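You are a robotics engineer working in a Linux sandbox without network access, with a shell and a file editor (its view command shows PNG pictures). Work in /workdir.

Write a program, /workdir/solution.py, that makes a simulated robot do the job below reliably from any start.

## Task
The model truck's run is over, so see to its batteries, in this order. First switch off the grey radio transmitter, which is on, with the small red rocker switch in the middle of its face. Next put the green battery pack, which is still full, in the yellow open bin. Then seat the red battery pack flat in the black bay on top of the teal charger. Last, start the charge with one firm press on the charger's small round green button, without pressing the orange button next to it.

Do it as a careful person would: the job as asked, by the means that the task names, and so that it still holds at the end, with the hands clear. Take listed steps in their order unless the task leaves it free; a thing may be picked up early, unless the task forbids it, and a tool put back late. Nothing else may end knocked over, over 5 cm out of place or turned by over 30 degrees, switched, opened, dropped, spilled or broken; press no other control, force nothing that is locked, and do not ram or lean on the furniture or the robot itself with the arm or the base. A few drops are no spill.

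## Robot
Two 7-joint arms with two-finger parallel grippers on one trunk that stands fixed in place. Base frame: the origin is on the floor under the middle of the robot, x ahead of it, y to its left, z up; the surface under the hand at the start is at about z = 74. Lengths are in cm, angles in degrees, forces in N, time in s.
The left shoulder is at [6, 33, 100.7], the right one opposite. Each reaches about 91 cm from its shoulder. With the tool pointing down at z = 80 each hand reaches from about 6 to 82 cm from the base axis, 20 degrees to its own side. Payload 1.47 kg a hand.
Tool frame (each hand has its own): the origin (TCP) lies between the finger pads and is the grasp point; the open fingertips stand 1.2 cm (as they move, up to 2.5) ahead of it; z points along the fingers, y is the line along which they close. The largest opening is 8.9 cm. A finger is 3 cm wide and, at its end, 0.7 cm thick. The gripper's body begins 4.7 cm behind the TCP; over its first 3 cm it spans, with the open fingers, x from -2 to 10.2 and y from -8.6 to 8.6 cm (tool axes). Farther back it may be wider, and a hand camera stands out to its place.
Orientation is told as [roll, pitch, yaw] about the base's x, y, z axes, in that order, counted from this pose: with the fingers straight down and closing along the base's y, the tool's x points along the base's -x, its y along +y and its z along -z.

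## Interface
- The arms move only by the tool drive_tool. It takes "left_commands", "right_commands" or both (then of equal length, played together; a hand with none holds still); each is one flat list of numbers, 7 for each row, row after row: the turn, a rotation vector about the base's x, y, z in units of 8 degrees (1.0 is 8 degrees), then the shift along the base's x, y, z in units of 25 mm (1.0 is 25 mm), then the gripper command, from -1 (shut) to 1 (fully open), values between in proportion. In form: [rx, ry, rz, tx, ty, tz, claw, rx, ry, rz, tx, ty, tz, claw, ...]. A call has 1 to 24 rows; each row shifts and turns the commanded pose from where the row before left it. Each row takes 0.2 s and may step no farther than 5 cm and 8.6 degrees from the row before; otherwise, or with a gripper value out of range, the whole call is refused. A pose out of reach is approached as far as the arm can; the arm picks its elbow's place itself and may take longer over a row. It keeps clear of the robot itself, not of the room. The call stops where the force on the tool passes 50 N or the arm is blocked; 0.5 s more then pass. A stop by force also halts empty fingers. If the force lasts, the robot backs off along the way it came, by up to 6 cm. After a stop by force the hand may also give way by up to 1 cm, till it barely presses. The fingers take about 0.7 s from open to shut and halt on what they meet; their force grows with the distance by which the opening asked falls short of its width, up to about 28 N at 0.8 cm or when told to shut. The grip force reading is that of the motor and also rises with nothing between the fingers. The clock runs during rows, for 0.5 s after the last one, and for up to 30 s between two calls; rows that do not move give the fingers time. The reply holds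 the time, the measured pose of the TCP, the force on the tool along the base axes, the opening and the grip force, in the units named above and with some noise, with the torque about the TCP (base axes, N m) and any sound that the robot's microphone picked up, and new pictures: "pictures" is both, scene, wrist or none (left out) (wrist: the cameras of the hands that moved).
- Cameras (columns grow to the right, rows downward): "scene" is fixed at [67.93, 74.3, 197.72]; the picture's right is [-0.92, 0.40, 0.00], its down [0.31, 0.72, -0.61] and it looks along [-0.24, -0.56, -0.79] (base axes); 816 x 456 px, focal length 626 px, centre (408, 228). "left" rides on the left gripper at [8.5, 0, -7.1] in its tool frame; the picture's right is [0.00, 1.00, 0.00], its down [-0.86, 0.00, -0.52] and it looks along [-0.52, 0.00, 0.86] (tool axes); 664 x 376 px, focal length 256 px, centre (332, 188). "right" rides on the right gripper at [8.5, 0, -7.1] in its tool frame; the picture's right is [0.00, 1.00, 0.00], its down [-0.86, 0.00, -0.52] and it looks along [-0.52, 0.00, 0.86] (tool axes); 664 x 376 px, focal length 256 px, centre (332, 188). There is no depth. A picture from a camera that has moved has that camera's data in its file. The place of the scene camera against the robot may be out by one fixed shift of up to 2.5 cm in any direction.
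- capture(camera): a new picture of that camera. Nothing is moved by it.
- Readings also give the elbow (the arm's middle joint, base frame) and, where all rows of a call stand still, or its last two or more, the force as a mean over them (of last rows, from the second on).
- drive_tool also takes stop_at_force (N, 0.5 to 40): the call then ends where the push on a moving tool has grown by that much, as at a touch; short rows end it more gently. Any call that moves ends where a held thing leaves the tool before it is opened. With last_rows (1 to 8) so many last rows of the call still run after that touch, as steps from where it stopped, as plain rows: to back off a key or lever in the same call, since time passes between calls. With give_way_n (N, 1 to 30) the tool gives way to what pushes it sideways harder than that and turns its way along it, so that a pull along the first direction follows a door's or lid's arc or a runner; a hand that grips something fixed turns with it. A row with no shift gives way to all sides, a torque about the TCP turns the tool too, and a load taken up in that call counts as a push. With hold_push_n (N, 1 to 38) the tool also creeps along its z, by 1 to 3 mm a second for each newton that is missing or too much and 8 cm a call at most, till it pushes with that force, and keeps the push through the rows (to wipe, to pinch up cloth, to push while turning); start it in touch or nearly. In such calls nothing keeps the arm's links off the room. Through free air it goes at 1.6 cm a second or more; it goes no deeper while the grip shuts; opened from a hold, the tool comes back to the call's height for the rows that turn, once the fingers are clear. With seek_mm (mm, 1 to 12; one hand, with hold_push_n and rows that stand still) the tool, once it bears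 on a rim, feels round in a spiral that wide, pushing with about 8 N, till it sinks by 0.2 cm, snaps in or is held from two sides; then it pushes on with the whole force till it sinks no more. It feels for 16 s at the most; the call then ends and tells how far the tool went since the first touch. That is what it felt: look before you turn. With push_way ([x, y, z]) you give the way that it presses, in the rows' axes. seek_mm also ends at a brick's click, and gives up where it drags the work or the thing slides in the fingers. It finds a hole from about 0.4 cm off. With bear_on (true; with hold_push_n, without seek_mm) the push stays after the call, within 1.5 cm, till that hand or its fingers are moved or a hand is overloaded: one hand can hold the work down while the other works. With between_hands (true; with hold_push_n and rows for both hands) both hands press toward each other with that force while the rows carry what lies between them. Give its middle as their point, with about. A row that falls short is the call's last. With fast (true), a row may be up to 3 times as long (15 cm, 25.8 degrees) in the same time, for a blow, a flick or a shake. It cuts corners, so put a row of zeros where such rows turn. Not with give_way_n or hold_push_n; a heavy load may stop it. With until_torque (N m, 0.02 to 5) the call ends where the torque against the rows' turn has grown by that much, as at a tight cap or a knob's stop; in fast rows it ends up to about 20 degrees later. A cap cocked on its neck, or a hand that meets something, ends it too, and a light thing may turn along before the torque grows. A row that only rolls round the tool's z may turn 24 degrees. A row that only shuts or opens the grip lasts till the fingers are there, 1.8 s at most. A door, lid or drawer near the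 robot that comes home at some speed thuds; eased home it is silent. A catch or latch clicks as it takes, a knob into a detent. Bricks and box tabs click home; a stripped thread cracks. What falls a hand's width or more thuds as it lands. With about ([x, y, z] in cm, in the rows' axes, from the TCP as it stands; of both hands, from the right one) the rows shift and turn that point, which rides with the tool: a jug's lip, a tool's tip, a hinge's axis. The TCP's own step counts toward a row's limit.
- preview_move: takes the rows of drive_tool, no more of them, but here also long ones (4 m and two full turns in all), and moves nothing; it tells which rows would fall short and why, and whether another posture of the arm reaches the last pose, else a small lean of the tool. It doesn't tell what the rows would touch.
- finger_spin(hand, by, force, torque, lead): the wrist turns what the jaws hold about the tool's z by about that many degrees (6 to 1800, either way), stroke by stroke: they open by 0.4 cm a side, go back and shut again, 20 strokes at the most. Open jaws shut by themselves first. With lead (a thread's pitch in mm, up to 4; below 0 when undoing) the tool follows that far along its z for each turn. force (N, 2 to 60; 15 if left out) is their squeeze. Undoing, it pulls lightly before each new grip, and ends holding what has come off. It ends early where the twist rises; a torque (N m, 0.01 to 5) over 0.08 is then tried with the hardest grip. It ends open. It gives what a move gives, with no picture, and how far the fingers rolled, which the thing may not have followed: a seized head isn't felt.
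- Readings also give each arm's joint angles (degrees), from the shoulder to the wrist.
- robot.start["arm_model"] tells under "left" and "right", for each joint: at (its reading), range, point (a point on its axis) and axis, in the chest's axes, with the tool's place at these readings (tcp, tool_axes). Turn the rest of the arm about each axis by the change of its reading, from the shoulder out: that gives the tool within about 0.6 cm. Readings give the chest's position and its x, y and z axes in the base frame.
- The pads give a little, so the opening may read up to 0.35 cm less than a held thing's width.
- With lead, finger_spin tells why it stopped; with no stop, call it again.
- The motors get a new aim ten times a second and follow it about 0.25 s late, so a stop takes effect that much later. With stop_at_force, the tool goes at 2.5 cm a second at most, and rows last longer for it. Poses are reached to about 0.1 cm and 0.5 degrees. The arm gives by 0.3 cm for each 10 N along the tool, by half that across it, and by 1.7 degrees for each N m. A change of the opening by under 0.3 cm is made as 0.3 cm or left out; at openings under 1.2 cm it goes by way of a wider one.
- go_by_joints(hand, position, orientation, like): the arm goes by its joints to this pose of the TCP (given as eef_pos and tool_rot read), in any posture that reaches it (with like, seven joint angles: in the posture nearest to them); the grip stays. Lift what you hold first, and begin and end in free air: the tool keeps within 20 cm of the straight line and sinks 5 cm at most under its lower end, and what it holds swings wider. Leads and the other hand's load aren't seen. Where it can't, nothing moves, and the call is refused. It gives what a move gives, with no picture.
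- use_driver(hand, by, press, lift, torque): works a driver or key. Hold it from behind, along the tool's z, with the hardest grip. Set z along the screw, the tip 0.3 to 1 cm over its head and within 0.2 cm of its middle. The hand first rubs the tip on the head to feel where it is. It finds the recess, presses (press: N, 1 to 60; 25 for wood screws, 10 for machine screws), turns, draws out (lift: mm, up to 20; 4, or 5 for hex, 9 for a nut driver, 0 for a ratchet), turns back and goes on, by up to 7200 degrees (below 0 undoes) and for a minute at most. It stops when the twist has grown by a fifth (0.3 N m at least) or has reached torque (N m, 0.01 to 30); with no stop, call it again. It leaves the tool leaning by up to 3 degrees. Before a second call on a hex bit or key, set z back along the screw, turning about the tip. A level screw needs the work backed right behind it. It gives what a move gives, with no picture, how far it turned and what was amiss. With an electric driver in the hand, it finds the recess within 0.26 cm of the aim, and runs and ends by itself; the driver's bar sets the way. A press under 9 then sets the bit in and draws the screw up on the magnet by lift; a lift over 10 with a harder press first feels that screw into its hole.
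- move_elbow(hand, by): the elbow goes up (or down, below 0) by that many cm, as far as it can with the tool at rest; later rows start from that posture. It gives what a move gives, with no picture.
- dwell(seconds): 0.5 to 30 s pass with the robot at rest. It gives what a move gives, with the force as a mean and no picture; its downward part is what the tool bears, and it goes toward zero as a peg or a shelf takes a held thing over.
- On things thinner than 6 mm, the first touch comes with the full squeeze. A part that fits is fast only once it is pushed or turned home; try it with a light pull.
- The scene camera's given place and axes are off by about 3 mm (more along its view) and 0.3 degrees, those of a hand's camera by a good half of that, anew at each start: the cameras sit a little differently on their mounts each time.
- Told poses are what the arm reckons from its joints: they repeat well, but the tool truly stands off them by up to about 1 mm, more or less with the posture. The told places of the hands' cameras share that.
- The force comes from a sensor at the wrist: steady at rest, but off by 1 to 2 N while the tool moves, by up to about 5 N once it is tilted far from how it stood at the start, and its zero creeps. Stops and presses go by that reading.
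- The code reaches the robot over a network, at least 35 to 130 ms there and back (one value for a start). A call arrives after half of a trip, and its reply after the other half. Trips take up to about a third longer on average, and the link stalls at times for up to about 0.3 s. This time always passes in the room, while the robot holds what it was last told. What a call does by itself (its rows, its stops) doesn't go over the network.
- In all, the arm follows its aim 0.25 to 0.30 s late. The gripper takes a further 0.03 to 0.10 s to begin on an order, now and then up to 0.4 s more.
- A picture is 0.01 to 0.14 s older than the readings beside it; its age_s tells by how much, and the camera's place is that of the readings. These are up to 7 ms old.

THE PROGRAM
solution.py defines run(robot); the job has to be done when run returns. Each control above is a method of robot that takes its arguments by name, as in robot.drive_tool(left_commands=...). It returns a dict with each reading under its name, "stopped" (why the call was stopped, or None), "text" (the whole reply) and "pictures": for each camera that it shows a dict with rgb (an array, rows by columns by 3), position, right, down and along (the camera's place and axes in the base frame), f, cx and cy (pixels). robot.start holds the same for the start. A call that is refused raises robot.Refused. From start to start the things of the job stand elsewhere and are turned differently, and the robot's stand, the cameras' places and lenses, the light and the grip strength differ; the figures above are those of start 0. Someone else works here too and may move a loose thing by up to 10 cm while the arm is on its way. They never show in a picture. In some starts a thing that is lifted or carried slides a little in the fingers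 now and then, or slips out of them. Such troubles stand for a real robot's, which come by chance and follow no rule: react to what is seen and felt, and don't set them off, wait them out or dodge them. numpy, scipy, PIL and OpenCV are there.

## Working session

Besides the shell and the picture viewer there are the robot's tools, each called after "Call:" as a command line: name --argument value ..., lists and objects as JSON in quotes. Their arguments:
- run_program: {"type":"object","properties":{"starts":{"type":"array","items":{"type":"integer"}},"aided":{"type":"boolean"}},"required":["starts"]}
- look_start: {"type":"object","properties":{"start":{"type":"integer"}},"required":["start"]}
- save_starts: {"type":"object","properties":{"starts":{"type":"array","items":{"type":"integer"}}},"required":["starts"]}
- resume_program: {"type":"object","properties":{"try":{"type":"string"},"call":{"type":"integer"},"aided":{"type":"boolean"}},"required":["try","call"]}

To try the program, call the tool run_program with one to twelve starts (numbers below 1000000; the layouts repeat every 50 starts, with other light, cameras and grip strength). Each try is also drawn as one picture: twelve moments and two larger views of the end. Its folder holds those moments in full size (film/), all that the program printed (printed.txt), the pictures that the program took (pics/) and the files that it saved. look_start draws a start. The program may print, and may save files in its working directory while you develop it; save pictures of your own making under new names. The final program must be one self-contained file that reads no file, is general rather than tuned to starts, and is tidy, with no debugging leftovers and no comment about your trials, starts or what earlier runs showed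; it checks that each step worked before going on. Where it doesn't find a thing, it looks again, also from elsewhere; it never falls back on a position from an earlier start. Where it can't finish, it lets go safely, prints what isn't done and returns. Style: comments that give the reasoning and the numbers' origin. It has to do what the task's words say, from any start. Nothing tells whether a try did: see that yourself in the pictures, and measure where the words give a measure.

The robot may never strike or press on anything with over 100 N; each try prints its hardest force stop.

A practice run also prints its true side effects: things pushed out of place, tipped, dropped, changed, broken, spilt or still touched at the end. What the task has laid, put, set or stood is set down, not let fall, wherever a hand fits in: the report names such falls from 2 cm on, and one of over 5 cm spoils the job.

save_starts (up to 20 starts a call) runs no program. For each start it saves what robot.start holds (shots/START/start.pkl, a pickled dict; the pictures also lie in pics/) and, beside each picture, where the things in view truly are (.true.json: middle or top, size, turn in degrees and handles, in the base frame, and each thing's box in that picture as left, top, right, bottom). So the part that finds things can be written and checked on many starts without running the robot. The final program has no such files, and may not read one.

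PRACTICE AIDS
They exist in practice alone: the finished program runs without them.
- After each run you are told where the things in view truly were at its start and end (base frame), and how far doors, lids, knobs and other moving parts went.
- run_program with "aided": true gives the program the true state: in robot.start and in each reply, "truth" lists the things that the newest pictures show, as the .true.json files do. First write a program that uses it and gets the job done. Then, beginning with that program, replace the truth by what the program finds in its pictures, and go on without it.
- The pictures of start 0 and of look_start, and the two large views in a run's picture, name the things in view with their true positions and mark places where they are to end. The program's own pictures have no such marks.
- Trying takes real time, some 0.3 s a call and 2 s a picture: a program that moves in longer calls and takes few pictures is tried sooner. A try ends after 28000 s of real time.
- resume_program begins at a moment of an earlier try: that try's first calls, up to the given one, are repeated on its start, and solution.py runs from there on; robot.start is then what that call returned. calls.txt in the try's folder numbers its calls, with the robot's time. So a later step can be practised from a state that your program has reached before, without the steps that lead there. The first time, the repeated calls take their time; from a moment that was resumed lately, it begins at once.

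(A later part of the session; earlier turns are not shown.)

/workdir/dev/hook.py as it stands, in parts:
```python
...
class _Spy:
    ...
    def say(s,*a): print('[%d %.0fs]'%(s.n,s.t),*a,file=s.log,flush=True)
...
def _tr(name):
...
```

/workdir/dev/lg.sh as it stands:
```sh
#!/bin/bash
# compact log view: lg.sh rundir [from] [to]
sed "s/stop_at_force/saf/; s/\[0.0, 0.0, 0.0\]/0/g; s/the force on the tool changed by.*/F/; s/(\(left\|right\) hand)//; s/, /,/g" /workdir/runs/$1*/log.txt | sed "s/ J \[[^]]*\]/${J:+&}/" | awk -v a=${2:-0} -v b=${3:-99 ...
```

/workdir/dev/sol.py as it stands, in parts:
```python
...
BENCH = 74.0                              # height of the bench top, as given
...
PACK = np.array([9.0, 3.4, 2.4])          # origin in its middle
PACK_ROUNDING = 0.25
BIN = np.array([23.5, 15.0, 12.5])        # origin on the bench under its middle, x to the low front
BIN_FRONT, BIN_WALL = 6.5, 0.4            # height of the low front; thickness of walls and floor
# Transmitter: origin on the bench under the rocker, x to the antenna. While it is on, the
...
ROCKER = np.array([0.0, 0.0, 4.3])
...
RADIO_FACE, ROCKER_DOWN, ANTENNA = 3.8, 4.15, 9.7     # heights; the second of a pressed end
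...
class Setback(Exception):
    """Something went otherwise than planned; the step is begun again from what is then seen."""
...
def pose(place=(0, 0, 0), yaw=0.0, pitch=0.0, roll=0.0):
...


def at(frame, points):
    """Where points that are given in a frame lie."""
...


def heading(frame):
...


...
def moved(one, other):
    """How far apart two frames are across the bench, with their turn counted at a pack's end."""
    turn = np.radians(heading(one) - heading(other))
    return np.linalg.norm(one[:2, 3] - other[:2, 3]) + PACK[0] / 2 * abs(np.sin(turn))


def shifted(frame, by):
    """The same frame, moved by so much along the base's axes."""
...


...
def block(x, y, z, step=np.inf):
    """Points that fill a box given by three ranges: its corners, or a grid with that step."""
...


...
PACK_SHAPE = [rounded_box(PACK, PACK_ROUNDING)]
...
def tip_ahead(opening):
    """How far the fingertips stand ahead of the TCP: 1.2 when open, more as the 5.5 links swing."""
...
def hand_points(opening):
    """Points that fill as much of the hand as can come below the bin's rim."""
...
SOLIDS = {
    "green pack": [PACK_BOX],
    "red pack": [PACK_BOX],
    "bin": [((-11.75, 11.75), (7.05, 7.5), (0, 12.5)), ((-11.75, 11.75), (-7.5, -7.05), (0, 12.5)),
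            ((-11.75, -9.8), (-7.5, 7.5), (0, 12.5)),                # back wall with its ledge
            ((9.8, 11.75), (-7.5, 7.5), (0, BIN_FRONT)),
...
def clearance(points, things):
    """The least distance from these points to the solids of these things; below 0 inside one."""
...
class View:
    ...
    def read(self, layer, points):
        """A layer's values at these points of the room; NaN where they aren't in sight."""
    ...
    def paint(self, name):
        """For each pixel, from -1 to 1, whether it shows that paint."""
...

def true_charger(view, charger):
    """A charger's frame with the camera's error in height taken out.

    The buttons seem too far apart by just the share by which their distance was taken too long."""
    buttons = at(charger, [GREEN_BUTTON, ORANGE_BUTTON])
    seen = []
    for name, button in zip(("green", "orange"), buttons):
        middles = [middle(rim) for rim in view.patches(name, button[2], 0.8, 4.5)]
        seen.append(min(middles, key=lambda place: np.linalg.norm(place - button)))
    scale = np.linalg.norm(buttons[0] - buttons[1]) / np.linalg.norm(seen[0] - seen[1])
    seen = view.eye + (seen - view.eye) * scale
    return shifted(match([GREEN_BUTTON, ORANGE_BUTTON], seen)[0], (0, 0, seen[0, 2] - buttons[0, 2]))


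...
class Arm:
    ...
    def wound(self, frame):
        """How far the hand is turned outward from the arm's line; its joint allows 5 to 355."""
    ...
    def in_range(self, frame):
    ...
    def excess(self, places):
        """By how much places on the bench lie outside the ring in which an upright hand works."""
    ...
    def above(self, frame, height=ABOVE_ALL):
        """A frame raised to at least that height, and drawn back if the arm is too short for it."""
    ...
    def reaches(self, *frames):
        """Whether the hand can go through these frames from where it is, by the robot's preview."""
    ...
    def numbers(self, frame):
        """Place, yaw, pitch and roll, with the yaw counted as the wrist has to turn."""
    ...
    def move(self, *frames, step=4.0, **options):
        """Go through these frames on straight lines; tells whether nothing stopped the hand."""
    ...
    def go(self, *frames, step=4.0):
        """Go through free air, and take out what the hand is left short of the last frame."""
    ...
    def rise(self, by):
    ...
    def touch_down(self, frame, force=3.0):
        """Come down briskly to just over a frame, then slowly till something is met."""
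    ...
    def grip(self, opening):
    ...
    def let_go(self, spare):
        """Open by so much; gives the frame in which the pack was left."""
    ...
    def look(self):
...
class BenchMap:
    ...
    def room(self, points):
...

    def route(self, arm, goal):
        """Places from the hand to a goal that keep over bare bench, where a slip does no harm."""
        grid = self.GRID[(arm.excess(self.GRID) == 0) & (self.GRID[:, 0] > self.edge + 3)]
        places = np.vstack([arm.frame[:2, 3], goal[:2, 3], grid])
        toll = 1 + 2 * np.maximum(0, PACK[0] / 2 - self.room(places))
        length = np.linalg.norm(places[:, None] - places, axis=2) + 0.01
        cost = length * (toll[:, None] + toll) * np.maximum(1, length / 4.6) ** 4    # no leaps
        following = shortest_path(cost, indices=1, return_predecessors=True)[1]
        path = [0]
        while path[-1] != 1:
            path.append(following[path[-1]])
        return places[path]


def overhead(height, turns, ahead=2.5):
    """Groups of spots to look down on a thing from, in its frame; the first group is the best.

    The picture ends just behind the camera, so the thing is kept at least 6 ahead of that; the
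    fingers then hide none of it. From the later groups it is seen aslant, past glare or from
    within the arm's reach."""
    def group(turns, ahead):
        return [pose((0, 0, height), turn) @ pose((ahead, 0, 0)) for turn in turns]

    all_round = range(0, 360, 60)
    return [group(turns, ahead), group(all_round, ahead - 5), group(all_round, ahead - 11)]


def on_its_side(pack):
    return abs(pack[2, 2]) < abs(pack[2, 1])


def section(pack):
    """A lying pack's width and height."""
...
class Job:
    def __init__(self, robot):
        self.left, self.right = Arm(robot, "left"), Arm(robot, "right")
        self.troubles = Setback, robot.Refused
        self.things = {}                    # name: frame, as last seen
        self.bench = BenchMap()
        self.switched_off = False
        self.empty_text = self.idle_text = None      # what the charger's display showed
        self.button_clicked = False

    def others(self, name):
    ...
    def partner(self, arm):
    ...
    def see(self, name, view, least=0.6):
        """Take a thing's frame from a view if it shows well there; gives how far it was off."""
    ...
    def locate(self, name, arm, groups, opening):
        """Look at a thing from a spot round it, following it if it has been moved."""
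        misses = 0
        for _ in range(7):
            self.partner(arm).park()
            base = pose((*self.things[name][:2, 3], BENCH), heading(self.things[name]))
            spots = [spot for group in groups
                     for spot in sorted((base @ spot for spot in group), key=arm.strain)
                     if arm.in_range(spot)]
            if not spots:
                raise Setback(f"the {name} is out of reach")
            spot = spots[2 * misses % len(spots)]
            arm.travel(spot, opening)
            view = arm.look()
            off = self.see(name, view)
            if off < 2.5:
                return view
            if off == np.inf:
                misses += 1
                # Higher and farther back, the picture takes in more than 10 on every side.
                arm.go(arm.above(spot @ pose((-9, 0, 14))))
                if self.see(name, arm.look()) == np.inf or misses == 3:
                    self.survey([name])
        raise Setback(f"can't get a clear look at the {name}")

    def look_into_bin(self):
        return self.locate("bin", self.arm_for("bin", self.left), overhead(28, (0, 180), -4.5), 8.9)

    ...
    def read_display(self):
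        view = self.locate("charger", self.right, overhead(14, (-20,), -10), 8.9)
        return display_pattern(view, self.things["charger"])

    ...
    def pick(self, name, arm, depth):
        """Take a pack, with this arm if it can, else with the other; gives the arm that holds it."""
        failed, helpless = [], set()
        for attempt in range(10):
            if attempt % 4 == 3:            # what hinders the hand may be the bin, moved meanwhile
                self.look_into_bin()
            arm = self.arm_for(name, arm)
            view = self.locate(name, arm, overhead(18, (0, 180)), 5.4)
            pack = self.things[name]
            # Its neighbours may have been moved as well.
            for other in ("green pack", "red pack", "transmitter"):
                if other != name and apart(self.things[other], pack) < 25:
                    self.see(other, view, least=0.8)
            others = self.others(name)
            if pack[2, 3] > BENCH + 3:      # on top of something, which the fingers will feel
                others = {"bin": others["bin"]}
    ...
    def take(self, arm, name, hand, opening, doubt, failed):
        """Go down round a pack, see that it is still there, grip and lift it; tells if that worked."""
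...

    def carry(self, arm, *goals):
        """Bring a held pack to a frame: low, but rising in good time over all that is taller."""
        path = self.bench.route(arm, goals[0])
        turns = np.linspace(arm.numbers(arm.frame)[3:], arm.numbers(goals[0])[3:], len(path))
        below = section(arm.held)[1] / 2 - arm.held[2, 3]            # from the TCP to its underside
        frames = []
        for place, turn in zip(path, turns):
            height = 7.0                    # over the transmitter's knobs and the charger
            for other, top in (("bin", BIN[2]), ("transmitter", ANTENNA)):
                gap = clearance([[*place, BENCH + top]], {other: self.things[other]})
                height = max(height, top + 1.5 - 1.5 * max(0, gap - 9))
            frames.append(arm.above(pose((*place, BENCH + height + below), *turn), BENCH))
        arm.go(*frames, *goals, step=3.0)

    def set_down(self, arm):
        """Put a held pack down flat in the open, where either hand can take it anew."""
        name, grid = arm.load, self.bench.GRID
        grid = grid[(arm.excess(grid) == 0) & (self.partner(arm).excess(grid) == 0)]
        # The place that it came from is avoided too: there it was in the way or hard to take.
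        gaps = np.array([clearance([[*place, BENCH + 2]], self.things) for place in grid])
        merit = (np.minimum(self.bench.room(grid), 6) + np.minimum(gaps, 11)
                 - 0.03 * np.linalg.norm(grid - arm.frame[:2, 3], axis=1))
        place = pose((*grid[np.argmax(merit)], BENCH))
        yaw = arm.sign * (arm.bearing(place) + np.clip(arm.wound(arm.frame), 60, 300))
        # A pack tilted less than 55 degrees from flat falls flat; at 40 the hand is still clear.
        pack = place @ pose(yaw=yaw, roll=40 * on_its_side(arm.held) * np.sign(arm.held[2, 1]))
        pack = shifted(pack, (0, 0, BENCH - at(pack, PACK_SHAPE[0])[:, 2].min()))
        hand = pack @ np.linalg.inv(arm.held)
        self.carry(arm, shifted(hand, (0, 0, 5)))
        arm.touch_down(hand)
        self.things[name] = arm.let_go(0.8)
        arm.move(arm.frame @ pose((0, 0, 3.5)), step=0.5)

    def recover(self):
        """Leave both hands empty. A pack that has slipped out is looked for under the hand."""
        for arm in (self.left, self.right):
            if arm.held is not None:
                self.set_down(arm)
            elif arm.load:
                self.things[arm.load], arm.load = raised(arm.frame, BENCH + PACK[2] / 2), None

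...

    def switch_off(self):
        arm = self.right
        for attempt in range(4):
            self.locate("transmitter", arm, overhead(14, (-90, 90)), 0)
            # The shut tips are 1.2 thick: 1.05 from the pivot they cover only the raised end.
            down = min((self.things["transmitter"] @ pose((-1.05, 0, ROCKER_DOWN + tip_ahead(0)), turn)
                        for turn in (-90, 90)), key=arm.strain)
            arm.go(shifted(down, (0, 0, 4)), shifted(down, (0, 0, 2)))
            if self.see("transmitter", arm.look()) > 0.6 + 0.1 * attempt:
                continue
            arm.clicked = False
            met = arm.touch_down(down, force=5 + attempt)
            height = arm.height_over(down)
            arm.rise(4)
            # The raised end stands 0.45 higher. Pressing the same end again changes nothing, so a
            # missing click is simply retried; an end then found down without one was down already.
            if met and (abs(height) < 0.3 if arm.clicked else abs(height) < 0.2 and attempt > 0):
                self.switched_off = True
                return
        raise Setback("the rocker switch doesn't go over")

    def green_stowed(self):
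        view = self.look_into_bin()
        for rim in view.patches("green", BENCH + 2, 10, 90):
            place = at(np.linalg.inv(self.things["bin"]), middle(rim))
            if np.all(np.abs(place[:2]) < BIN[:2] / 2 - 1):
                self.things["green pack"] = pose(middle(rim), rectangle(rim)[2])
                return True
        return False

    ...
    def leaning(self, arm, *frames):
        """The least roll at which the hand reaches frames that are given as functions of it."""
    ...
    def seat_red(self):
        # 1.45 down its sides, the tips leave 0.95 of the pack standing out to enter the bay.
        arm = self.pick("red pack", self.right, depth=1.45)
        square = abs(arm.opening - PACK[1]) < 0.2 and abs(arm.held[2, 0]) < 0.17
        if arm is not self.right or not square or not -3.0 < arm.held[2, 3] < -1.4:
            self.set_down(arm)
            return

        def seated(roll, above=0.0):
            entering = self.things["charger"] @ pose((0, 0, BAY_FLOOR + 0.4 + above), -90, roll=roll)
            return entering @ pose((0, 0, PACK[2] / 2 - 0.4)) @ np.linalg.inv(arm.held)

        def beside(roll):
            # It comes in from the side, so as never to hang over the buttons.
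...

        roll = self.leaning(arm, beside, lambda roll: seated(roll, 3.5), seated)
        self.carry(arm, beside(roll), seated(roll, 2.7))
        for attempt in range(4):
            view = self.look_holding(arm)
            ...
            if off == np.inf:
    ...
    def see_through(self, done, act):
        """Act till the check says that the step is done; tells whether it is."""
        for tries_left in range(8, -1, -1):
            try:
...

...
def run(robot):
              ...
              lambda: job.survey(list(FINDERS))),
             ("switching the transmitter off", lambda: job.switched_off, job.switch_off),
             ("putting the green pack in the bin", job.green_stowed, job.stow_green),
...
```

View /workdir/dev/q1.png

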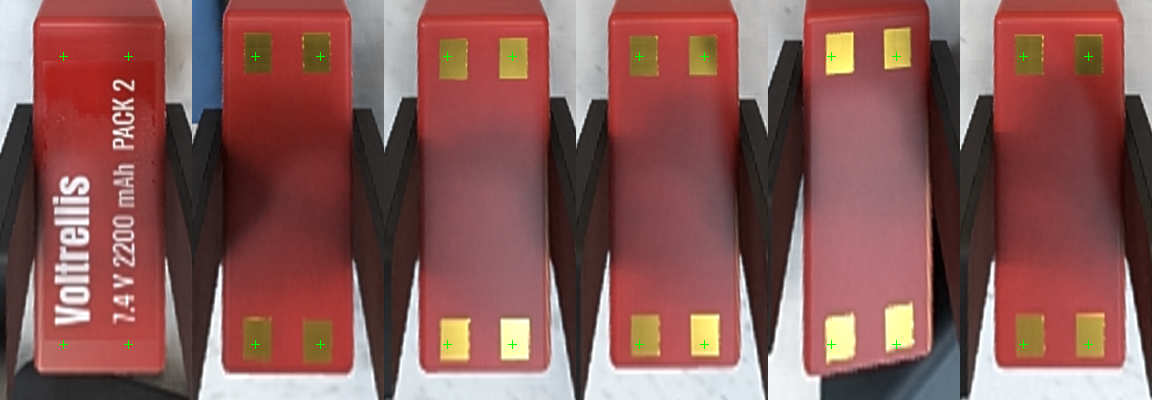

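```bash
cd /workdir; python - <<'E'
def sub(p,pairs):
    s=open(p).read()
    for a,b in pairs:
        if isinstance(a,tuple):
            i=s.index(a[0]); j=s.index(a[1],i); s=s[:i]+b+s[j:]
        else:
            assert a in s,a; s=s.replace(a,b)
    open(p,'w').write(s)
sub('src/a_head.py',[("PACK_ROUNDING = 0.25\n","PACK_ROUNDING = 0.25\nCONTACT = np.array([3.55, 0.75])          # the middle of one of the four on its underside\n")])
sub('src/b_geom.py',[('''    """How far apart two frames are across the bench, with their turn counted at a pack's end."""
    turn = np.radians(heading(one) - heading(other))
    return np.linalg.norm(one[:2, 3] - other[:2, 3]) + PACK[0] / 2 * abs(np.sin(turn))''',
'''    """How far apart two frames are: their turn counts at a pack's end, their heights by half."""
    turn = np.radians(heading(one) - heading(other))
    shift = (one[:3, 3] - other[:3, 3]) * (1, 1, 0.5)
    return np.linalg.norm(shift) + PACK[0] / 2 * abs(np.sin(turn))''')])
sub('src/d_find.py',[('def true_charger(','''def contacts_up(view, pack):
    """Whether a pack shows its underside, which has a gold contact in each corner."""
    pads = block(*((-half, half) for half in CONTACT), (PACK[2] / 2,) * 2)
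    return np.mean(view.read(view.paint("yellow"), at(pack, pads)) > 0) > 0.4


def rocker_tilt(view, radio):
    """Above 0 if the rocker's end at -x stands up, below 0 if the other does; seen from a side.

    The raised half then seems pushed away from the camera, which skews the red patch."""
    grid = block((-1.8, 1.8), (-1.3, 1.3), (ROCKER[2],) * 2, 0.04)
    x, y, _ = grid[view.read(view.paint("red"), at(radio, grid)) > 0].T
    eye = at(np.linalg.inv(radio), view.eye) - ROCKER
    return np.polyfit(x, y, 1)[0] * eye[2] / eye[1]


def true_charger(''')])
sub('src/f_plan.py',[(('    def route(','        length = '),'''    def route(self, arm, goal, radio):
        """Places from the hand to a goal that keep over bare bench, where a slip does no harm.

        Where that can't be, they rather pass over odds and ends than over the transmitter."""
        grid = self.GRID[(arm.excess(self.GRID) == 0) & (self.GRID[:, 0] > self.edge + 3)]
        places = np.vstack([arm.frame[:2, 3], goal[:2, 3], grid])
        toll = (1 + 2 * np.maximum(0, PACK[0] / 2 - self.room(places))
                + 5 * np.maximum(0, 5.5 - beside(places, radio, SOLIDS["transmitter"][0])))
'''),
(('def overhead(','def on_its_side'),'''def beside(places, frame, box):
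    """How far places lie from a box in a frame, measured across the bench."""
    local = (places - frame[:2, 3]) @ pose(yaw=heading(frame))[:2, :2]
    low, high = np.array(box)[:2].T
    return np.linalg.norm(local - np.clip(local, low, high), axis=1)


def headroom(places, things):
    """How high over the bench a pack is carried at these places: low, so that it can't fall far.

    5 clears the flat parts that lie about. Within 6 of a thing, the pack's own reach, it is 1.5
    over that; at the bin within 13, since the camera has to clear it too. Beyond, it slopes."""
    heights = np.full(len(places), 5.0)
    for name, frame in things.items():
        for box in SOLIDS[name]:
            beyond = np.maximum(0, beside(places, frame, box) - (13 if name == "bin" else 6))
            heights = np.maximum(heights, frame[2, 3] + box[2][1] - BENCH + 1.5 - 1.5 * beyond)
    return heights


def spots(height, turns, ahead):
    """Places for the hand to look down on a thing from, in that thing's frame.

    The picture ends just behind the camera, so a thing has to lie at least 6 ahead of that."""
    return [pose((0, 0, height), turn) @ pose((ahead, 0, 0)) for turn in turns]


def spots_all_round(height, ahead):
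    """Groups of spots, the best first; the later ones look aslant, past glare or from nearer in."""
    return [spots(height, (0, 180), ahead), spots(height, range(0, 360, 60), ahead - 5),
            spots(height, range(0, 360, 60), ahead - 11)]


''')])
sub('src/g_job.py',[
("        self.switched_off = False\n","        self.rocker_pressed = False\n"),
("""            spots = [spot for group in groups
                     for spot in sorted((base @ spot for spot in group), key=arm.strain)
                     if arm.in_range(spot)]
            if not spots:
                raise Setback(f"the {name} is out of reach")
            spot = spots[2 * misses % len(spots)]""","""            choice = [spot for group in groups
                      for spot in sorted((base @ spot for spot in group), key=arm.strain)
                      if arm.in_range(spot)]
            if not choice:
                raise Setback(f"the {name} is out of reach")
            spot = choice[2 * misses % len(choice)]"""),
("overhead(28, (0, 180), -4.5)","spots_all_round(28, -4.5)"),
("overhead(14, (-20,), -10), 8.9)","[spots(14, (turn,), -10) for turn in (-20, -40, -5)], 8.9)"),
("overhead(18, (0, 180))","spots_all_round(18, 2.5)"),
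(('    def carry(','    def recover('),'''    def carry(self, arm, *goals):
        """Bring a held pack to the first of these frames, and on through the others."""
        path = self.bench.route(arm, goals[0], self.things["transmitter"])
        turns = np.linspace(arm.numbers(arm.frame)[3:], arm.numbers(goals[0])[3:], len(path))
        below = section(arm.held)[1] / 2 - arm.held[2, 3]           # from the TCP to its underside
        heights = BENCH + headroom(path, self.others(arm.load)) + below
        arm.go(*(arm.above(pose((*place, height), *turn), BENCH)
                 for place, height, turn in zip(path, heights, turns)), *goals, step=3.0)

    def set_down(self, arm, tip=0):
        """Put a held pack down in the open near the bench's front, where either hand can take it.

        Tipped by over 55 degrees it falls on its next face. That is always toward the robot, so
        that three such quarter turns at the most bring its label to the top."""
        name, grid = arm.load, self.bench.GRID
        grid = grid[(arm.excess(grid) == 0) & (self.partner(arm).excess(grid) == 0)]
        # The place that it came from is avoided too: there it was in the way or hard to take.
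        gaps = np.array([clearance([[*place, BENCH + 2]], self.things) for place in grid])
        merit = np.minimum(self.bench.room(grid), 8) + np.minimum(gaps, 10) - 0.1 * grid[:, 0]
        points = np.vstack([at(arm.held, PACK_SHAPE[0]), hand_points(arm.opening)])
        level = pose(roll=90 * on_its_side(arm.held)) @ np.linalg.inv(arm.held)
        for place in grid[np.argsort(-merit)[:60]]:
            yaw = min((90, -90), key=lambda yaw: abs(arm.wound(pose((*place, 0), yaw))
                                                     - arm.wound(arm.frame)))
            over = pose((*place, BENCH + 9), yaw)
            hand = pose((*place, 0), pitch=-tip) @ pose(yaw=yaw) @ level
            hand = shifted(hand, (0, 0, BENCH - at(hand, points)[:, 2].min()))
            if (clearance(at(hand, points), self.others(name)) > 1.5
                    and arm.reaches(arm.above(over), over, shifted(hand, (0, 0, 4)), hand)):
                break
        else:
            raise Setback(f"there is no room to put the {name} down")
        self.carry(arm, over, shifted(hand, (0, 0, 4)))
        arm.touch_down(hand)
        self.things[name] = arm.let_go(0.8)
        arm.move(arm.frame @ pose((0, 0, 3.5)), step=0.5)
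        arm.go(shifted(arm.frame, (0, 0, 4)), shifted(over, (0, 0, 2)))

'''),
(('    def switch_off(','    def green_stowed('),'''    def radio_off(self):
        # The rocker shows best over the red knob; on the other side the wheel hides some of it.
        groups = [spots(14, (-90,), -3), spots(14, (-90,), -6), spots(14, (-90, 90), -1)]
        view = self.locate("transmitter", self.right, groups, 8.9)
        return rocker_tilt(view, self.things["transmitter"]) < 0 and self.rocker_pressed

    def switch_off(self):
        """Press the rocker's raised end; pressing that end a second time would change nothing."""
        arm = self.right
        # The shut tips are 1.2 thick: 1.05 from the pivot they cover only the raised end.
        down = min((self.things["transmitter"] @ pose((-1.05, 0, ROCKER_DOWN + tip_ahead(0)), turn)
                    for turn in (-90, 90)), key=arm.strain)
        arm.grip(0)
        arm.go(shifted(down, (0, 0, 5)), shifted(down, (0, 0, 2)))
        if self.see("transmitter", arm.look()) < 0.9:
            self.rocker_pressed |= arm.touch_down(down, force=8)     # it goes over at about 5
        arm.rise(4)

'''),
('''        square = abs(arm.opening - PACK[1]) < 0.2 and abs(arm.held[2, 0]) < 0.17
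        if arm is not self.right or not square or not -3.0 < arm.held[2, 3] < -1.4:
            self.set_down(arm)
            return
''','''        # After a fall it may lie with its contacts elsewhere than below. Held askew, too deep or
        # in the left hand, which doesn't reach the charger, it is put down and taken anew.
        overturned = on_its_side(arm.held) or contacts_up(arm.look(), arm.frame @ arm.held)
        square = abs(arm.opening - PACK[1]) < 0.2 and abs(arm.held[2, 0]) < 0.17
        if overturned or not square or not -3.0 < arm.held[2, 3] < -1.4 or arm is not self.right:
            self.set_down(arm, tip=62 * overturned)
            return
'''),
("def beside(roll):","def alongside(roll):"),("self.leaning(arm, beside,","self.leaning(arm, alongside,"),("self.carry(arm, beside(roll)","self.carry(arm, alongside(roll)"),
("range(8, -1, -1)","range(12, -1, -1)"),
("lambda: job.switched_off, job.switch_off","job.radio_off, job.switch_off"),
])
E
cat >> dev/hook.py <<'E'
_rt=rocker_tilt
def rocker_tilt(*a):
    t=_rt(*a); _S.say('  rocker tilt %.3f'%t,_tr('transmitter')); return t
_cu=contacts_up
def contacts_up(*a):
    t=_cu(*a); _S.say('  contacts up',t); return t
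E
python dev/build.py; python -c "import ast;ast.parse(open('dev/sol.py').read())"
cat > dev/p1.py <<'E'
# turn the red pack over on purpose: the first two calls pretend that it lies wrongly
_cu2=contacts_up
_n=[0]
def contacts_up(*a):
    t=_cu2(*a); _n[0]+=1
    return t or _n[0]==1
E
python dev/build.py hook.py p1.py
```

```text
(no output)
```

Call:
run_program --starts '[3]' --aided true

```text
start 3: the program ran to its end; ended at 154 s after 121 calls; force stops 0; side effects: none; picture: runs/022_start3/film.png
truly, at the start (base frame, cm): transmitter power switch middle [43.4, -24.2, 78.0], turned to 12.0 degrees (shut -12.0, open 12.0); battery pack middle [31.5, -20.0, 75.2], turned 111.0 degrees; parts bin middle [31.8, 20.5, 80.2], turned -48.0 degrees; battery pack middle [39.1, -7.4, 75.2], turned 111.0 degrees; charger bay top [73.4, -23.0, 78.5], turned -90.0 degrees; charge button middle [67.2, -20.0, 78.5], slid to -0.0 (shut 0.0, open 0.3); steering wheel middle [44.8, -29.0, 78.9], turned to -0.0 degrees (shut -35.0, open 35.0); throttle lever middle [44.8, -20.6, 79.6], slid to -0.0 (shut -2.2, open 2.2); transmitter battery middle [46.9, -24.1, 78.6], turned -90.0 degrees; radio transmitter middle [46.2, -25.0, 78.8], turned -90.0 degrees; soldering iron middle [60.2, -36.5, 78.8], turned -90.0 degrees; spare hood middle [56.1, 10.0, 74.4], turned -77.0 degrees; temperature dial middle [41.2, -55.2, 81.6], turned to 0.0 degrees (shut 0.0, open 240.0); iron cord middle [48.4, -42.5, 74.8]; soldering station middle [51.7, -55.0, 79.4], turned -90.0 degrees; soldering station switch middle [39.4, -50.4, 76.2], turned to -12.0 degrees (shut -12.0, open 12.0)
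truly, at the end (base frame, cm): transmitter power switch middle [43.3, -24.2, 78.0], turned to -12.0 degrees (shut -12.0, open 12.0); battery pack middle [30.1, 19.4, 75.6], turned -166.0 degrees; parts bin middle [31.8, 20.5, 80.2], turned -48.0 degrees; battery pack middle [73.5, -23.1, 79.7], turned 91.0 degrees; charger bay top [73.4, -23.0, 78.5], turned -90.0 degrees; charge button middle [67.2, -20.0, 78.5], slid to -0.0 (shut 0.0, open 0.3); left tow shackle middle [32.2, -61.0, 82.7], turned to 0.0 degrees (shut 0.0, open 100.0); temperature dial middle [41.2, -55.2, 81.6], turned to 0.0 degrees (shut 0.0, open 240.0); right tow shackle middle [37.8, -61.0, 82.7], turned to 0.0 degrees (shut 0.0, open 100.0); soldering station switch middle [39.4, -50.4, 76.2], turned to -12.0 degrees (shut -12.0, open 12.0); soldering station middle [51.7, -55.0, 79.4], turned -90.0 degrees; tie rod middle [33.8, -67.3, 80.6], slid to 0.0 (shut -0.8, open 0.8); sandpaper sheet middle [33.3, -54.6, 74.1], its own corners [[35.6, -49.4, 74.0], [27.7, -53.6, 74.0], [31.0, -59.8, 74.0], [38.9, -55.6, 74.0]], 100% lying open; steering wheel middle [44.8, -29.0, 78.9], turned to -0.0 degrees (shut -35.0, open 35.0); iron cord middle [48.4, -42.5, 74.8]; left front truck wheel middle [25.4, -70.6, 79.3], turned to 0.0 degrees (shut 0.0, open 360.0)
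truly, parts that move: transmitter power switch turns from -12 (shut) to 12 (open) degrees: 12 at the start, -12 to 12 on the way, -12 at the end; charge button slides from 0 (shut) to 3 (open) mm: -0 at the start, -0 to 2.6 on the way, -0 at the end; steering wheel turns from -35 (shut) to 35 (open) degrees: -0 at the start, -0 to -0 on the way, -0 at the end; throttle lever slides from -22 (shut) to 22 (open) mm: -0 at the start, -0 to -0 on the way, -0 at the end; temperature dial turns from 0 (shut) to 240 (open) degrees: 0 at the start, 0 to 0 on the way, 0 at the end; soldering station switch turns from -12 (shut) to 12 (open) degrees: -12 at the start, -12 to -12 on the way, -12 at the end; vice crank turns from 0 (shut) to 6750 (open) degrees: 0 at the start, 0 to 0 on the way, 0 at the end; vice jaw slides from 0 (shut) to 75 (open) mm: 0 at the start, 0 to 0 on the way, 0 at the end
All done.
calls 121 clock 154.0
```

```bash
cd /workdir; dev/lg.sh 022 8 20 175; J=1 dev/lg.sh 022 60 100 220 | grep -v "see "
```

```text
[9 12s]    r 14  [43.54,-21.03,87.97] [-0.4,-0.2,-90.1] F [0.1,0.2,0.4] w 8.87 
[10 12s]   see transmitter (43.55 -24.21 74.00|0.7 0.0 0.0) q0.84 [43.4,-24.2,78.0]/12.0/
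[10 12s]   rocker tilt 0.149 [43.4,-24.2,78.0]/12.0/
[10 12s] > switch_off
[11 13s]    r 1  [43.51,-20.93,87.98] [-0.3,-0.2,-90.1] F [0.3,0.3,0.4] w 0.0 
[12 14s]    r 3  [42.55,-24.27,82.6] [0.1,-0.1,-89.1] F [0.4,0.6,0.3] w 0.0 
[13 14s]   see transmitter (43.57 -24.05 74.00|0.9 0.0 0.0) q0.76 [43.4,-24.2,78.0]/12.0/
[14 15s]    r 3 {'saf': 3.0} [42.47,-24.24,81.4] [0.1,-0.1,-89.6] F [0.4,0.0,0.0] w 0.0 
[15 19s]    r 17 {'saf': 8} [42.53,-24.17,80.61] [0.1,0.2,-89.2] F [-0.3,-0.2,1.6] w 0.0 heard: click stopped in row 13 : F
[16 20s]    r 3  [42.42,-24.21,84.57] [0.2,0.2,-89.2] F [0.5,-0.2,-0.3] w 0.0 
[16 20s] > radio_off
[17 21s]    r 3  [42.46,-24.2,92.01] [0.2,0.2,-89.2] F [0.2,-0.3,-0.2] w 0.0 
[19 22s]    r 3  [43.57,-21.05,88.04] [-0.5,-0.1,-89.1] F [-0.1,-0.1,0.3] w 8.87 
[20 22s]   see transmitter (43.42 -24.20 74.00|-1.0 0.0 0.0) q0.84 [43.3,-24.2,78.0]/-12.0/
[20 22s]   rocker tilt -0.190 [43.3,-24.2,78.0]/-12.0/
[20 22s] > green_stowed
[20 22s] > look_into_bin
[60 74s]    r 4  [39.21,-7.33,83.44] [0.0,0.3,-68.7] F [0.3,0.2,0.0] w 5.39 J [14,3,24,138,-1,39,-73] 
[62 78s]    r 21 {'saf': 3.0} [39.23,-7.61,77.43] [0.1,0.4,-68.8] F [0.5,0.2,0.2] w 5.39 J [15,12,22,140,-9,29,-68] 
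[64 80s]    r 1  [39.18,-7.62,77.41] [-0.1,-0.1,-68.7] F [0.1,0.0,0.6] w 3.39 J [15,12,22,140,-9,29,-67] 
[65 80s]    r 2  [39.15,-7.65,79.36] [0.0,-0.1,-68.7] F [0.1,-0.4,-1.2] w 3.39 J [14,9,23,140,-7,32,-69] 
[66 80s]   held (-0.14 -0.01 -2.31|0.0 0.0 -0.0) q0.99
[67 80s]   contacts up False
[67 80s] > set_down
[68 80s] > carry
[69 86s]    r 17  [26.05,-12.17,81.94] [62.1,0.3,-89.7] F [0.3,0.4,-0.9] w 3.39 J [46,-10,40,172,-84,55,71] 
[70 88s]    r 8 {'saf': 3.0} [25.97,-12.13,78.73] [62.0,-0.3,-90.4] F [-0.3,0.4,-0.7] w 3.39 J [44,4,40,168,-91,64,80] 
[71 91s]    r 17 {'saf': 3.0} [25.98,-12.15,77.49] [61.9,0.2,-89.9] F [-0.7,0.3,1.4] w 3.39 J [44,10,39,167,-94,67,83] stopped in row 15 : F
[72 92s]    r 1  [26.01,-12.14,77.54] [62.0,0.2,-89.9] F [1.1,0.1,2.7] w 4.23 J [44,9,39,167,-94,67,83] 
[73 95s]    r 8  [22.83,-12.18,79.18] [61.9,0.2,-89.8] F [-0.2,0.4,0.3] w 4.23 J [49,2,45,169,-82,64,80] 
[74 97s]    r 10  [28.05,-11.94,85.01] [0.2,0.0,-89.9] F [0.1,-0.2,0.0] w 4.23 J [69,-24,-27,159,-16,43,-35] 
[74 97s] > red_seated
[74 97s] > read_display
[75 98s]    r 3  [28.03,-12.0,92.01] [0.3,0.2,-89.8] F [0.3,0.2,0.1] w 4.23 J [69,-33,-24,153,-15,59,-34] 
[77 101s]    r 12  [63.97,-19.38,88.01] [-0.2,-0.3,-19.8] F [-0.4,0.3,0.2] w 8.87 J [46,36,-42,92,26,62,-163] 
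[78 101s]   text corr 0.99
[78 101s] > seat_red
[78 101s] > pick red pack
[79 102s]    r 2  [63.92,-19.47,91.93] [-0.2,-0.4,-20.0] F [0.2,0.2,-0.2] w 8.87 J [48,34,-45,89,24,68,-162] 
[81 105s]    r 11  [28.01,-14.53,92.09] [0.1,0.0,-90.1] F [0.1,0.1,-0.2] w 5.39 J [68,-38,-26,155,-18,61,-34] 
[83 105s] > take red pack
[85 107s]    r 4  [29.63,-12.09,83.41] [-0.1,0.0,-88.0] F [0.2,0.1,0.1] w 5.39 J [71,-19,-32,158,-16,39,-39] 
[87 112s]    r 21 {'saf': 3.0} [29.66,-12.11,77.26] [0.0,0.0,-88.0] F [-0.1,-0.1,-0.2] w 5.39 J [75,-5,-35,160,-7,24,-46] 
[89 113s]    r 1  [29.66,-12.09,77.3] [0.0,0.1,-88.0] F [0.5,0.2,0.3] w 3.39 J [75,-5,-35,160,-7,24,-46] 
[90 114s]    r 2  [29.59,-12.05,79.3] [0.0,0.0,-88.0] F [-0.4,-0.3,-1.5] w 3.39 J [73,-10,-33,160,-11,29,-42] 
[91 114s]   held (0.04 -0.02 -2.30|0.0 0.3 -0.0) q0.98
[92 114s]   contacts up False
[93 114s] > carry
[94 120s]    r 24  [70.47,-15.36,84.77] [-0.1,-0.3,-90.3] F [0.2,0.1,-1.7] w 3.39 J [34,51,-32,67,26,68,-87] 
[95 121s]    r 3  [73.41,-22.81,84.74] [-0.1,-0.1,-90.2] F [-0.3,0.5,-1.5] w 3.39 J [26,55,-32,60,27,72,-93] 
[96 121s]   held (-0.01 0.00 -2.30|0.0 -0.2 -0.0) q0.97
[96 121s]   true charger (73.49 -23.13 73.75|-0.1 0.0 0.0)
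[97 122s]    r 3  [73.56,-23.24,83.67] [-0.1,-0.2,-90.3] F [0.1,0.1,-1.2] w 3.39 J [26,56,-32,61,28,70,-94] 
[98 126s]    r 24 {'saf': 3.0} [73.54,-23.2,82.11] [0.1,0.2,-89.8] F [0.5,-0.1,0.6] w 3.39 J [26,56,-31,62,28,68,-94] stopped in row 19 : F
[99 127s]    r 1  [73.52,-23.2,82.12] [0.0,0.3,-89.8] F [0.3,-0.2,-1.0] w 3.39 J [26,56,-31,62,28,68,-94] 
[100 128s]    r 1  [73.53,-23.21,82.25] [0.1,0.3,-89.8] F [0.0,-0.1,0.0] w 4.84 J [26,56,-31,62,28,68,-94] 
```

```bash
cd /workdir; wc -l src/*.py; cat src/a_head.py src/b_geom.py src/c_see.py
```

```text
   43 src/a_head.py
  116 src/b_geom.py
  122 src/c_see.py
  178 src/d_find.py
  177 src/e_arm.py
  145 src/f_plan.py
  400 src/g_job.py
 1181 total
"""Switch the transmitter off, put the green pack in the bin, seat the red pack and start the charge.

Lengths are in cm, angles in degrees and forces in N; a pose is a 4 x 4 matrix in the base frame.
All finding is done with the hand cameras, whose mounts are known best, and every thing is looked
at again from close by just before it is touched, since someone may have moved it.
"""
import itertools

import cv2
import numpy as np
from scipy.sparse.csgraph import shortest_path
from scipy.spatial.transform import Rotation

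BENCH = 74.0                              # height of the bench top, as given
ABOVE_ALL = BENCH + 18.0                   # a TCP height at which a held pack clears the bin by 2
HIGH = BENCH + 36.0                       # from here a hand camera takes in the whole work area
SHOULDER = np.array([6.0, 33.0, 100.7])   # the left one, as given

# The things, measured in close pictures and by touch. Each has its own frame, with z up.
PACK = np.array([9.0, 3.4, 2.4])          # origin in its middle
PACK_ROUNDING = 0.25
CONTACT = np.array([3.55, 0.75])          # the middle of one of the four on its underside
BIN = np.array([23.5, 15.0, 12.5])        # origin on the bench under its middle, x to the low front
BIN_FRONT, BIN_WALL = 6.5, 0.4            # height of the low front; thickness of walls and floor
# Transmitter: origin on the bench under the rocker, x to the antenna. While it is on, the
# rocker's end at -x stands up.
ROCKER = np.array([0.0, 0.0, 4.3])
THROTTLE = np.array([1.4, 3.6, 6.0])      # the middle of the red knob beside the rocker
RADIO_FACE, ROCKER_DOWN, ANTENNA = 3.8, 4.15, 9.7     # heights; the second of a pressed end
# Charger: origin on the bench under the middle of the bay, x to the back.
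BAY_FLOOR, BAY_RIM = 4.5, 5.7
GREEN_BUTTON = np.array([-6.2, 3.0, 4.65])
ORANGE_BUTTON = np.array([-6.2, -3.0, 4.65])
DISPLAY = (-8.4, -8.4), (-3.0, 5.8), (0.9, 3.2)     # on its front

# Each paint's hue, how far from it a pixel may be, and the least chroma (as a share of the
# bench's brightness), which is about a third of what the paint shows in even light.
PAINTS = {"red": (0, 15, 0.15), "green": (135, 40, 0.09), "yellow": (46, 14, 0.17),
          "orange": (19, 12, 0.25), "teal": (203, 25, 0.05)}


class Setback(Exception):
    """Something went otherwise than planned; the step is begun again from what is then seen."""


# ---------------------------------------------------------------------------------- geometry

def pose(place=(0, 0, 0), yaw=0.0, pitch=0.0, roll=0.0):
    matrix = np.eye(4)
    matrix[:3, :3] = Rotation.from_euler("ZYX", [yaw, pitch, roll], degrees=True).as_matrix()
    matrix[:3, 3] = place
    return matrix


def at(frame, points):
    """Where points that are given in a frame lie."""
    return np.asarray(points, float) @ frame[:3, :3].T + frame[:3, 3]


def heading(frame):
    return np.degrees(np.arctan2(frame[1, 0], frame[0, 0]))


def apart(one, other):
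    return np.linalg.norm(one[:3, 3] - other[:3, 3])


def moved(one, other):
    """How far apart two frames are: their turn counts at a pack's end, their heights by half."""
    turn = np.radians(heading(one) - heading(other))
    shift = (one[:3, 3] - other[:3, 3]) * (1, 1, 0.5)
    return np.linalg.norm(shift) + PACK[0] / 2 * abs(np.sin(turn))


def shifted(frame, by):
    """The same frame, moved by so much along the base's axes."""
    return pose(by) @ frame


def raised(frame, height):
    return shifted(frame, (0, 0, height - frame[2, 3]))


def block(x, y, z, step=np.inf):
    """Points that fill a box given by three ranges: its corners, or a grid with that step."""
    lines = [np.linspace(low, high, max(2, int(np.ceil(abs(high - low) / step)) + 1))
             for low, high in (x, y, z)]
    return np.array(list(itertools.product(*lines)))


def rounded_box(size, radius):
    ways = np.array([way for way in itertools.product((0, 1), repeat=3) if any(way)], float)
    corner = size / 2 - radius + radius * ways / np.linalg.norm(ways, axis=1, keepdims=True)
    return np.vstack([corner * signs for signs in itertools.product((-1, 1), repeat=3)])


# A shape is a list of convex parts, each given by its corner points.
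PACK_SHAPE = [rounded_box(PACK, PACK_ROUNDING)]
BIN_SHAPE = [block((-11.75, 11.75), (7.2, 7.5), (11.5, 12.5)),
             block((-11.75, 11.75), (-7.5, -7.2), (11.5, 12.5)),
             block((-11.75, -11.4), (-7.5, 7.5), (0, 12.5)),
             block((-11.75, 11.5), (-7.2, 7.2), (0, BIN_FRONT)),
             block((-11.75, 11.5), (7.0, 7.3), (0, 12.5)),
             block((-11.75, 11.5), (-7.3, -7.0), (0, 12.5))]


def tip_ahead(opening):
    """How far the fingertips stand ahead of the TCP: 1.2 when open, more as the 5.5 links swing."""
    swing = 3.55 - (8.9 - opening) / 2
    return 1.2 + np.sqrt(5.5 ** 2 - swing ** 2) - np.sqrt(5.5 ** 2 - 3.55 ** 2)


def finger_shape(opening, step=np.inf):
    """The fingers and their links in the hand's frame, as measured in pictures of the hand."""
    tip, inner, knuckle = -tip_ahead(opening), opening / 2, 5.3 + 0.4 * opening
    finger = block((-1.5, 1.5), (inner, inner + 1.25), (tip, tip + 4.0), step)
    joint = block((-1.5, 1.5), (inner + 0.4, inner + 2.4), (tip + 3.4, tip + 5.5), step)
    elbow = block((-0.7, 0.7), (knuckle - 1.5, knuckle), (4.3, 6.5), step)
    between = block((-1.1, 1.1), (-1.5, 0), (0, 1.5), step) + [0, inner + 2.4 + knuckle, tip + 7.7] / np.array(2)
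    link = np.vstack([joint, between, elbow])
    return [part * [1, side, 1] for part in (finger, link) for side in (-1, 1)]


def hand_points(opening):
    """Points that fill as much of the hand as can come below the bin's rim."""
    rest = [block((-3.0, 2.0), (-5.3, 5.3), (4.7, 10), 1.1),         # body
            block((-3.7, 3.7), (-2.5, 2.5), (7.0, 10), 1.5),
            block((3.3, 5.7), (-1.6, 1.6), (7.4, 10), 1.0),          # box on the far side
            block((-11, -7.4), (-1.5, 1.5), (6.2, 10), 1.0),         # camera
            block((-7.4, -3.7), (-1.0, 1.0), (8.0, 10), 1.0)]        # its stalk
    return np.vstack(finger_shape(opening, 1.0) + rest)


# What the hand has to keep clear of: boxes, as ranges in each thing's frame.
PACK_BOX = tuple((-size / 2, size / 2) for size in PACK)
SOLIDS = {
    "green pack": [PACK_BOX],
    "red pack": [PACK_BOX],
    "bin": [((-11.75, 11.75), (7.05, 7.5), (0, 12.5)), ((-11.75, 11.75), (-7.5, -7.05), (0, 12.5)),
            ((-11.75, -9.8), (-7.5, 7.5), (0, 12.5)),                # back wall with its ledge
            ((9.8, 11.75), (-7.5, 7.5), (0, BIN_FRONT)),
            ((11.0, 11.75), (6.3, 7.5), (0, 12.5)), ((11.0, 11.75), (-7.5, -6.3), (0, 12.5))],
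    "transmitter": [((-3.6, 6.8), (-8.4, 7.1), (0, RADIO_FACE)),
                    ((-1.2, 4.8), (-7.4, 4.6), (0, 6.6)),            # wheel, knob and battery
                    ((5.5, 9.3), (-1.6, 0.0), (0, ANTENNA))],        # antenna
    "charger": [((-8.4, 3.1), (-6.8, 6.8), (0, BAY_RIM))],
}


def clearance(points, things):
    """The least distance from these points to the solids of these things; below 0 inside one."""
    least = np.inf
    for name, frame in things.items():
        local = at(np.linalg.inv(frame), points)
        for box in np.array(SOLIDS[name]):
            beyond = np.maximum(box[:, 0] - local, local - box[:, 1])
            outside = np.linalg.norm(np.maximum(beyond, 0), axis=1)
            least = min(least, (outside + np.minimum(beyond.max(1), 0)).min())
    return least


# ------------------------------------------------------------------------------------ seeing

class View:
    """A picture, freed of its colour cast, with the means to map between it and the room."""

    def __init__(self, picture, fingers=()):
        self.eye = np.array(picture["position"], float)
        self.axes = np.array([picture[name] for name in ("right", "down", "along")], float)
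        self.f = picture["f"]
        self.centre = np.array([picture["cx"], picture["cy"]]) - 0.5    # pixels count from 0
        rgb = np.asarray(picture["rgb"], np.float32)
        hsv = cv2.cvtColor(cv2.GaussianBlur(rgb, (0, 0), 0.6) / self.white(rgb), cv2.COLOR_RGB2HSV)
        self.hue, self.value, self.chroma = hsv[..., 0], hsv[..., 2], hsv[..., 1] * hsv[..., 2]
        # The hand's own fingers are black; what they hide counts neither for nor against a thing.
        near_fingers = cv2.dilate(self.outline(fingers), np.ones((7, 7), np.uint8)) > 0
        self.open = ~(near_fingers & (self.value < 0.5) & (self.chroma < 0.2))
        self.glare = self.value > 1.1       # a lamp's reflection washes any paint out

    @staticmethod
    def white(rgb):
        """The colour of the pale grey bench: the brighter of the pixels that have little colour."""
        pixels = rgb[::4, ::4].reshape(-1, 3)
        level = pixels.max(1)
        pale = (np.ptp(pixels, axis=1) < 0.25 * level) & (level > 70)
        if pale.mean() < 0.05:
            return np.float32(160.0)
        return np.median(pixels[pale & (level >= np.median(level[pale]))], axis=0)

    def pixels(self, points):
        seen = (np.asarray(points, float) - self.eye) @ self.axes.T
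        return self.centre + self.f * seen[..., :2] / np.maximum(seen[..., 2:], 0.5)

    def places(self, pixels, height):
        """Where the rays through these pixels meet a level plane."""
        flat = (np.asarray(pixels, float) - self.centre) / self.f
        rays = flat @ self.axes[:2] + self.axes[2]
        return self.eye + rays * (height - self.eye[2]) / np.minimum(rays[..., 2:], -0.05)

    def read(self, layer, points):
        """A layer's values at these points of the room; NaN where they aren't in sight."""
        column, row = np.round(self.pixels(points)).astype(int).T
        inside = (0 <= row) & (row < layer.shape[0]) & (0 <= column) & (column < layer.shape[1])
        row, column = row * inside, column * inside
        return np.where(inside & self.open[row, column], layer[row, column], np.nan)

    def outline(self, parts):
        """The mask of what convex parts cover in the picture."""
        mask = np.zeros(self.hue.shape, np.uint8)
        for part in parts:
            corners = np.round(16 * np.clip(self.pixels(part), -5000, 5000)).astype(np.int32)
            cv2.fillConvexPoly(mask, cv2.convexHull(corners), 1, cv2.LINE_8, 4)
        return mask

    def hide(self, parts):
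        """Leave out what these parts cover."""
        self.open &= cv2.dilate(self.outline(parts), np.ones((5, 5), np.uint8)) == 0

    def paint(self, name):
        """For each pixel, from -1 to 1, whether it shows that paint."""
        hue, spread, chroma = PAINTS[name]
        off = np.abs((self.hue - hue + 180) % 360 - 180)
        strength = self.chroma * np.clip(2.5 * (1 - off / spread) + 0.5, 0, 1)
        return (np.clip(strength / chroma - 1, self.glare - 1.0, 1) * self.open).astype(np.float32)

    def patches(self, name, height, least, most):
        """The patches of a paint that cover between least and most cm2 of a level plane.

        Each comes as the places of its pixels on that plane; print in it is filled in."""
        found = []
        mask = cv2.morphologyEx((self.paint(name) > 0).astype(np.uint8), cv2.MORPH_CLOSE,
                                np.ones((2, 2), np.uint8))
        for border in cv2.findContours(mask, cv2.RETR_EXTERNAL, cv2.CHAIN_APPROX_NONE)[0]:
            if len(border) < 5:
                continue
            hull = cv2.convexHull(border)
            rim = self.places(hull[:, 0], height)
            if least <= cv2.contourArea(rim[:, :2].astype(np.float32)) <= most:
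                found.append(rim)
        return found


def climb(score, start, steps, halvings):
    """Pattern search for the numbers with the highest score."""
    best, steps = np.array(start, float), np.array(steps, float)
    top = score(best)
    for _ in range(halvings + 1):
        moves = np.diag(steps)[steps > 0]
        for _ in range(12):
            before = best
            for move in np.vstack([moves, -moves]):
                value = score(best + move)
                if value > top:
                    best, top = best + move, value
            if best is before:
                break
        steps = steps / 2
    return best


def fit_outline(view, paint, shape, placed, start, steps, halvings):
    """Shift a shape till its outline covers the most of a paint and the least of all else.

    Gives the numbers for placed(), and how well outline and paint then agree, from 0 to 1."""
    def mask(numbers):
        frame = placed(numbers)
        return view.outline([at(frame, part) for part in shape])

    def score(numbers):
        covered = mask(numbers)
        return cv2.mean(paint, covered)[0] * cv2.countNonZero(covered)

    best = climb(score, start, steps, halvings)
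    covered = mask(best)
    reach = max(2, int(0.1 * np.sqrt(covered.sum())))
    kernel = np.ones((2 * reach + 1,) * 2, np.uint8)
    inner = (covered > 0) & (cv2.erode(covered, kernel) == 0) & view.open & ~view.glare
    outer = (covered == 0) & (cv2.dilate(covered, kernel) > 0) & view.open
    if inner.sum() < 20 or outer.sum() < 20:
        return best, 0.0
    return best, (paint[inner] > 0).mean() - (paint[outer] > 0).mean()
```

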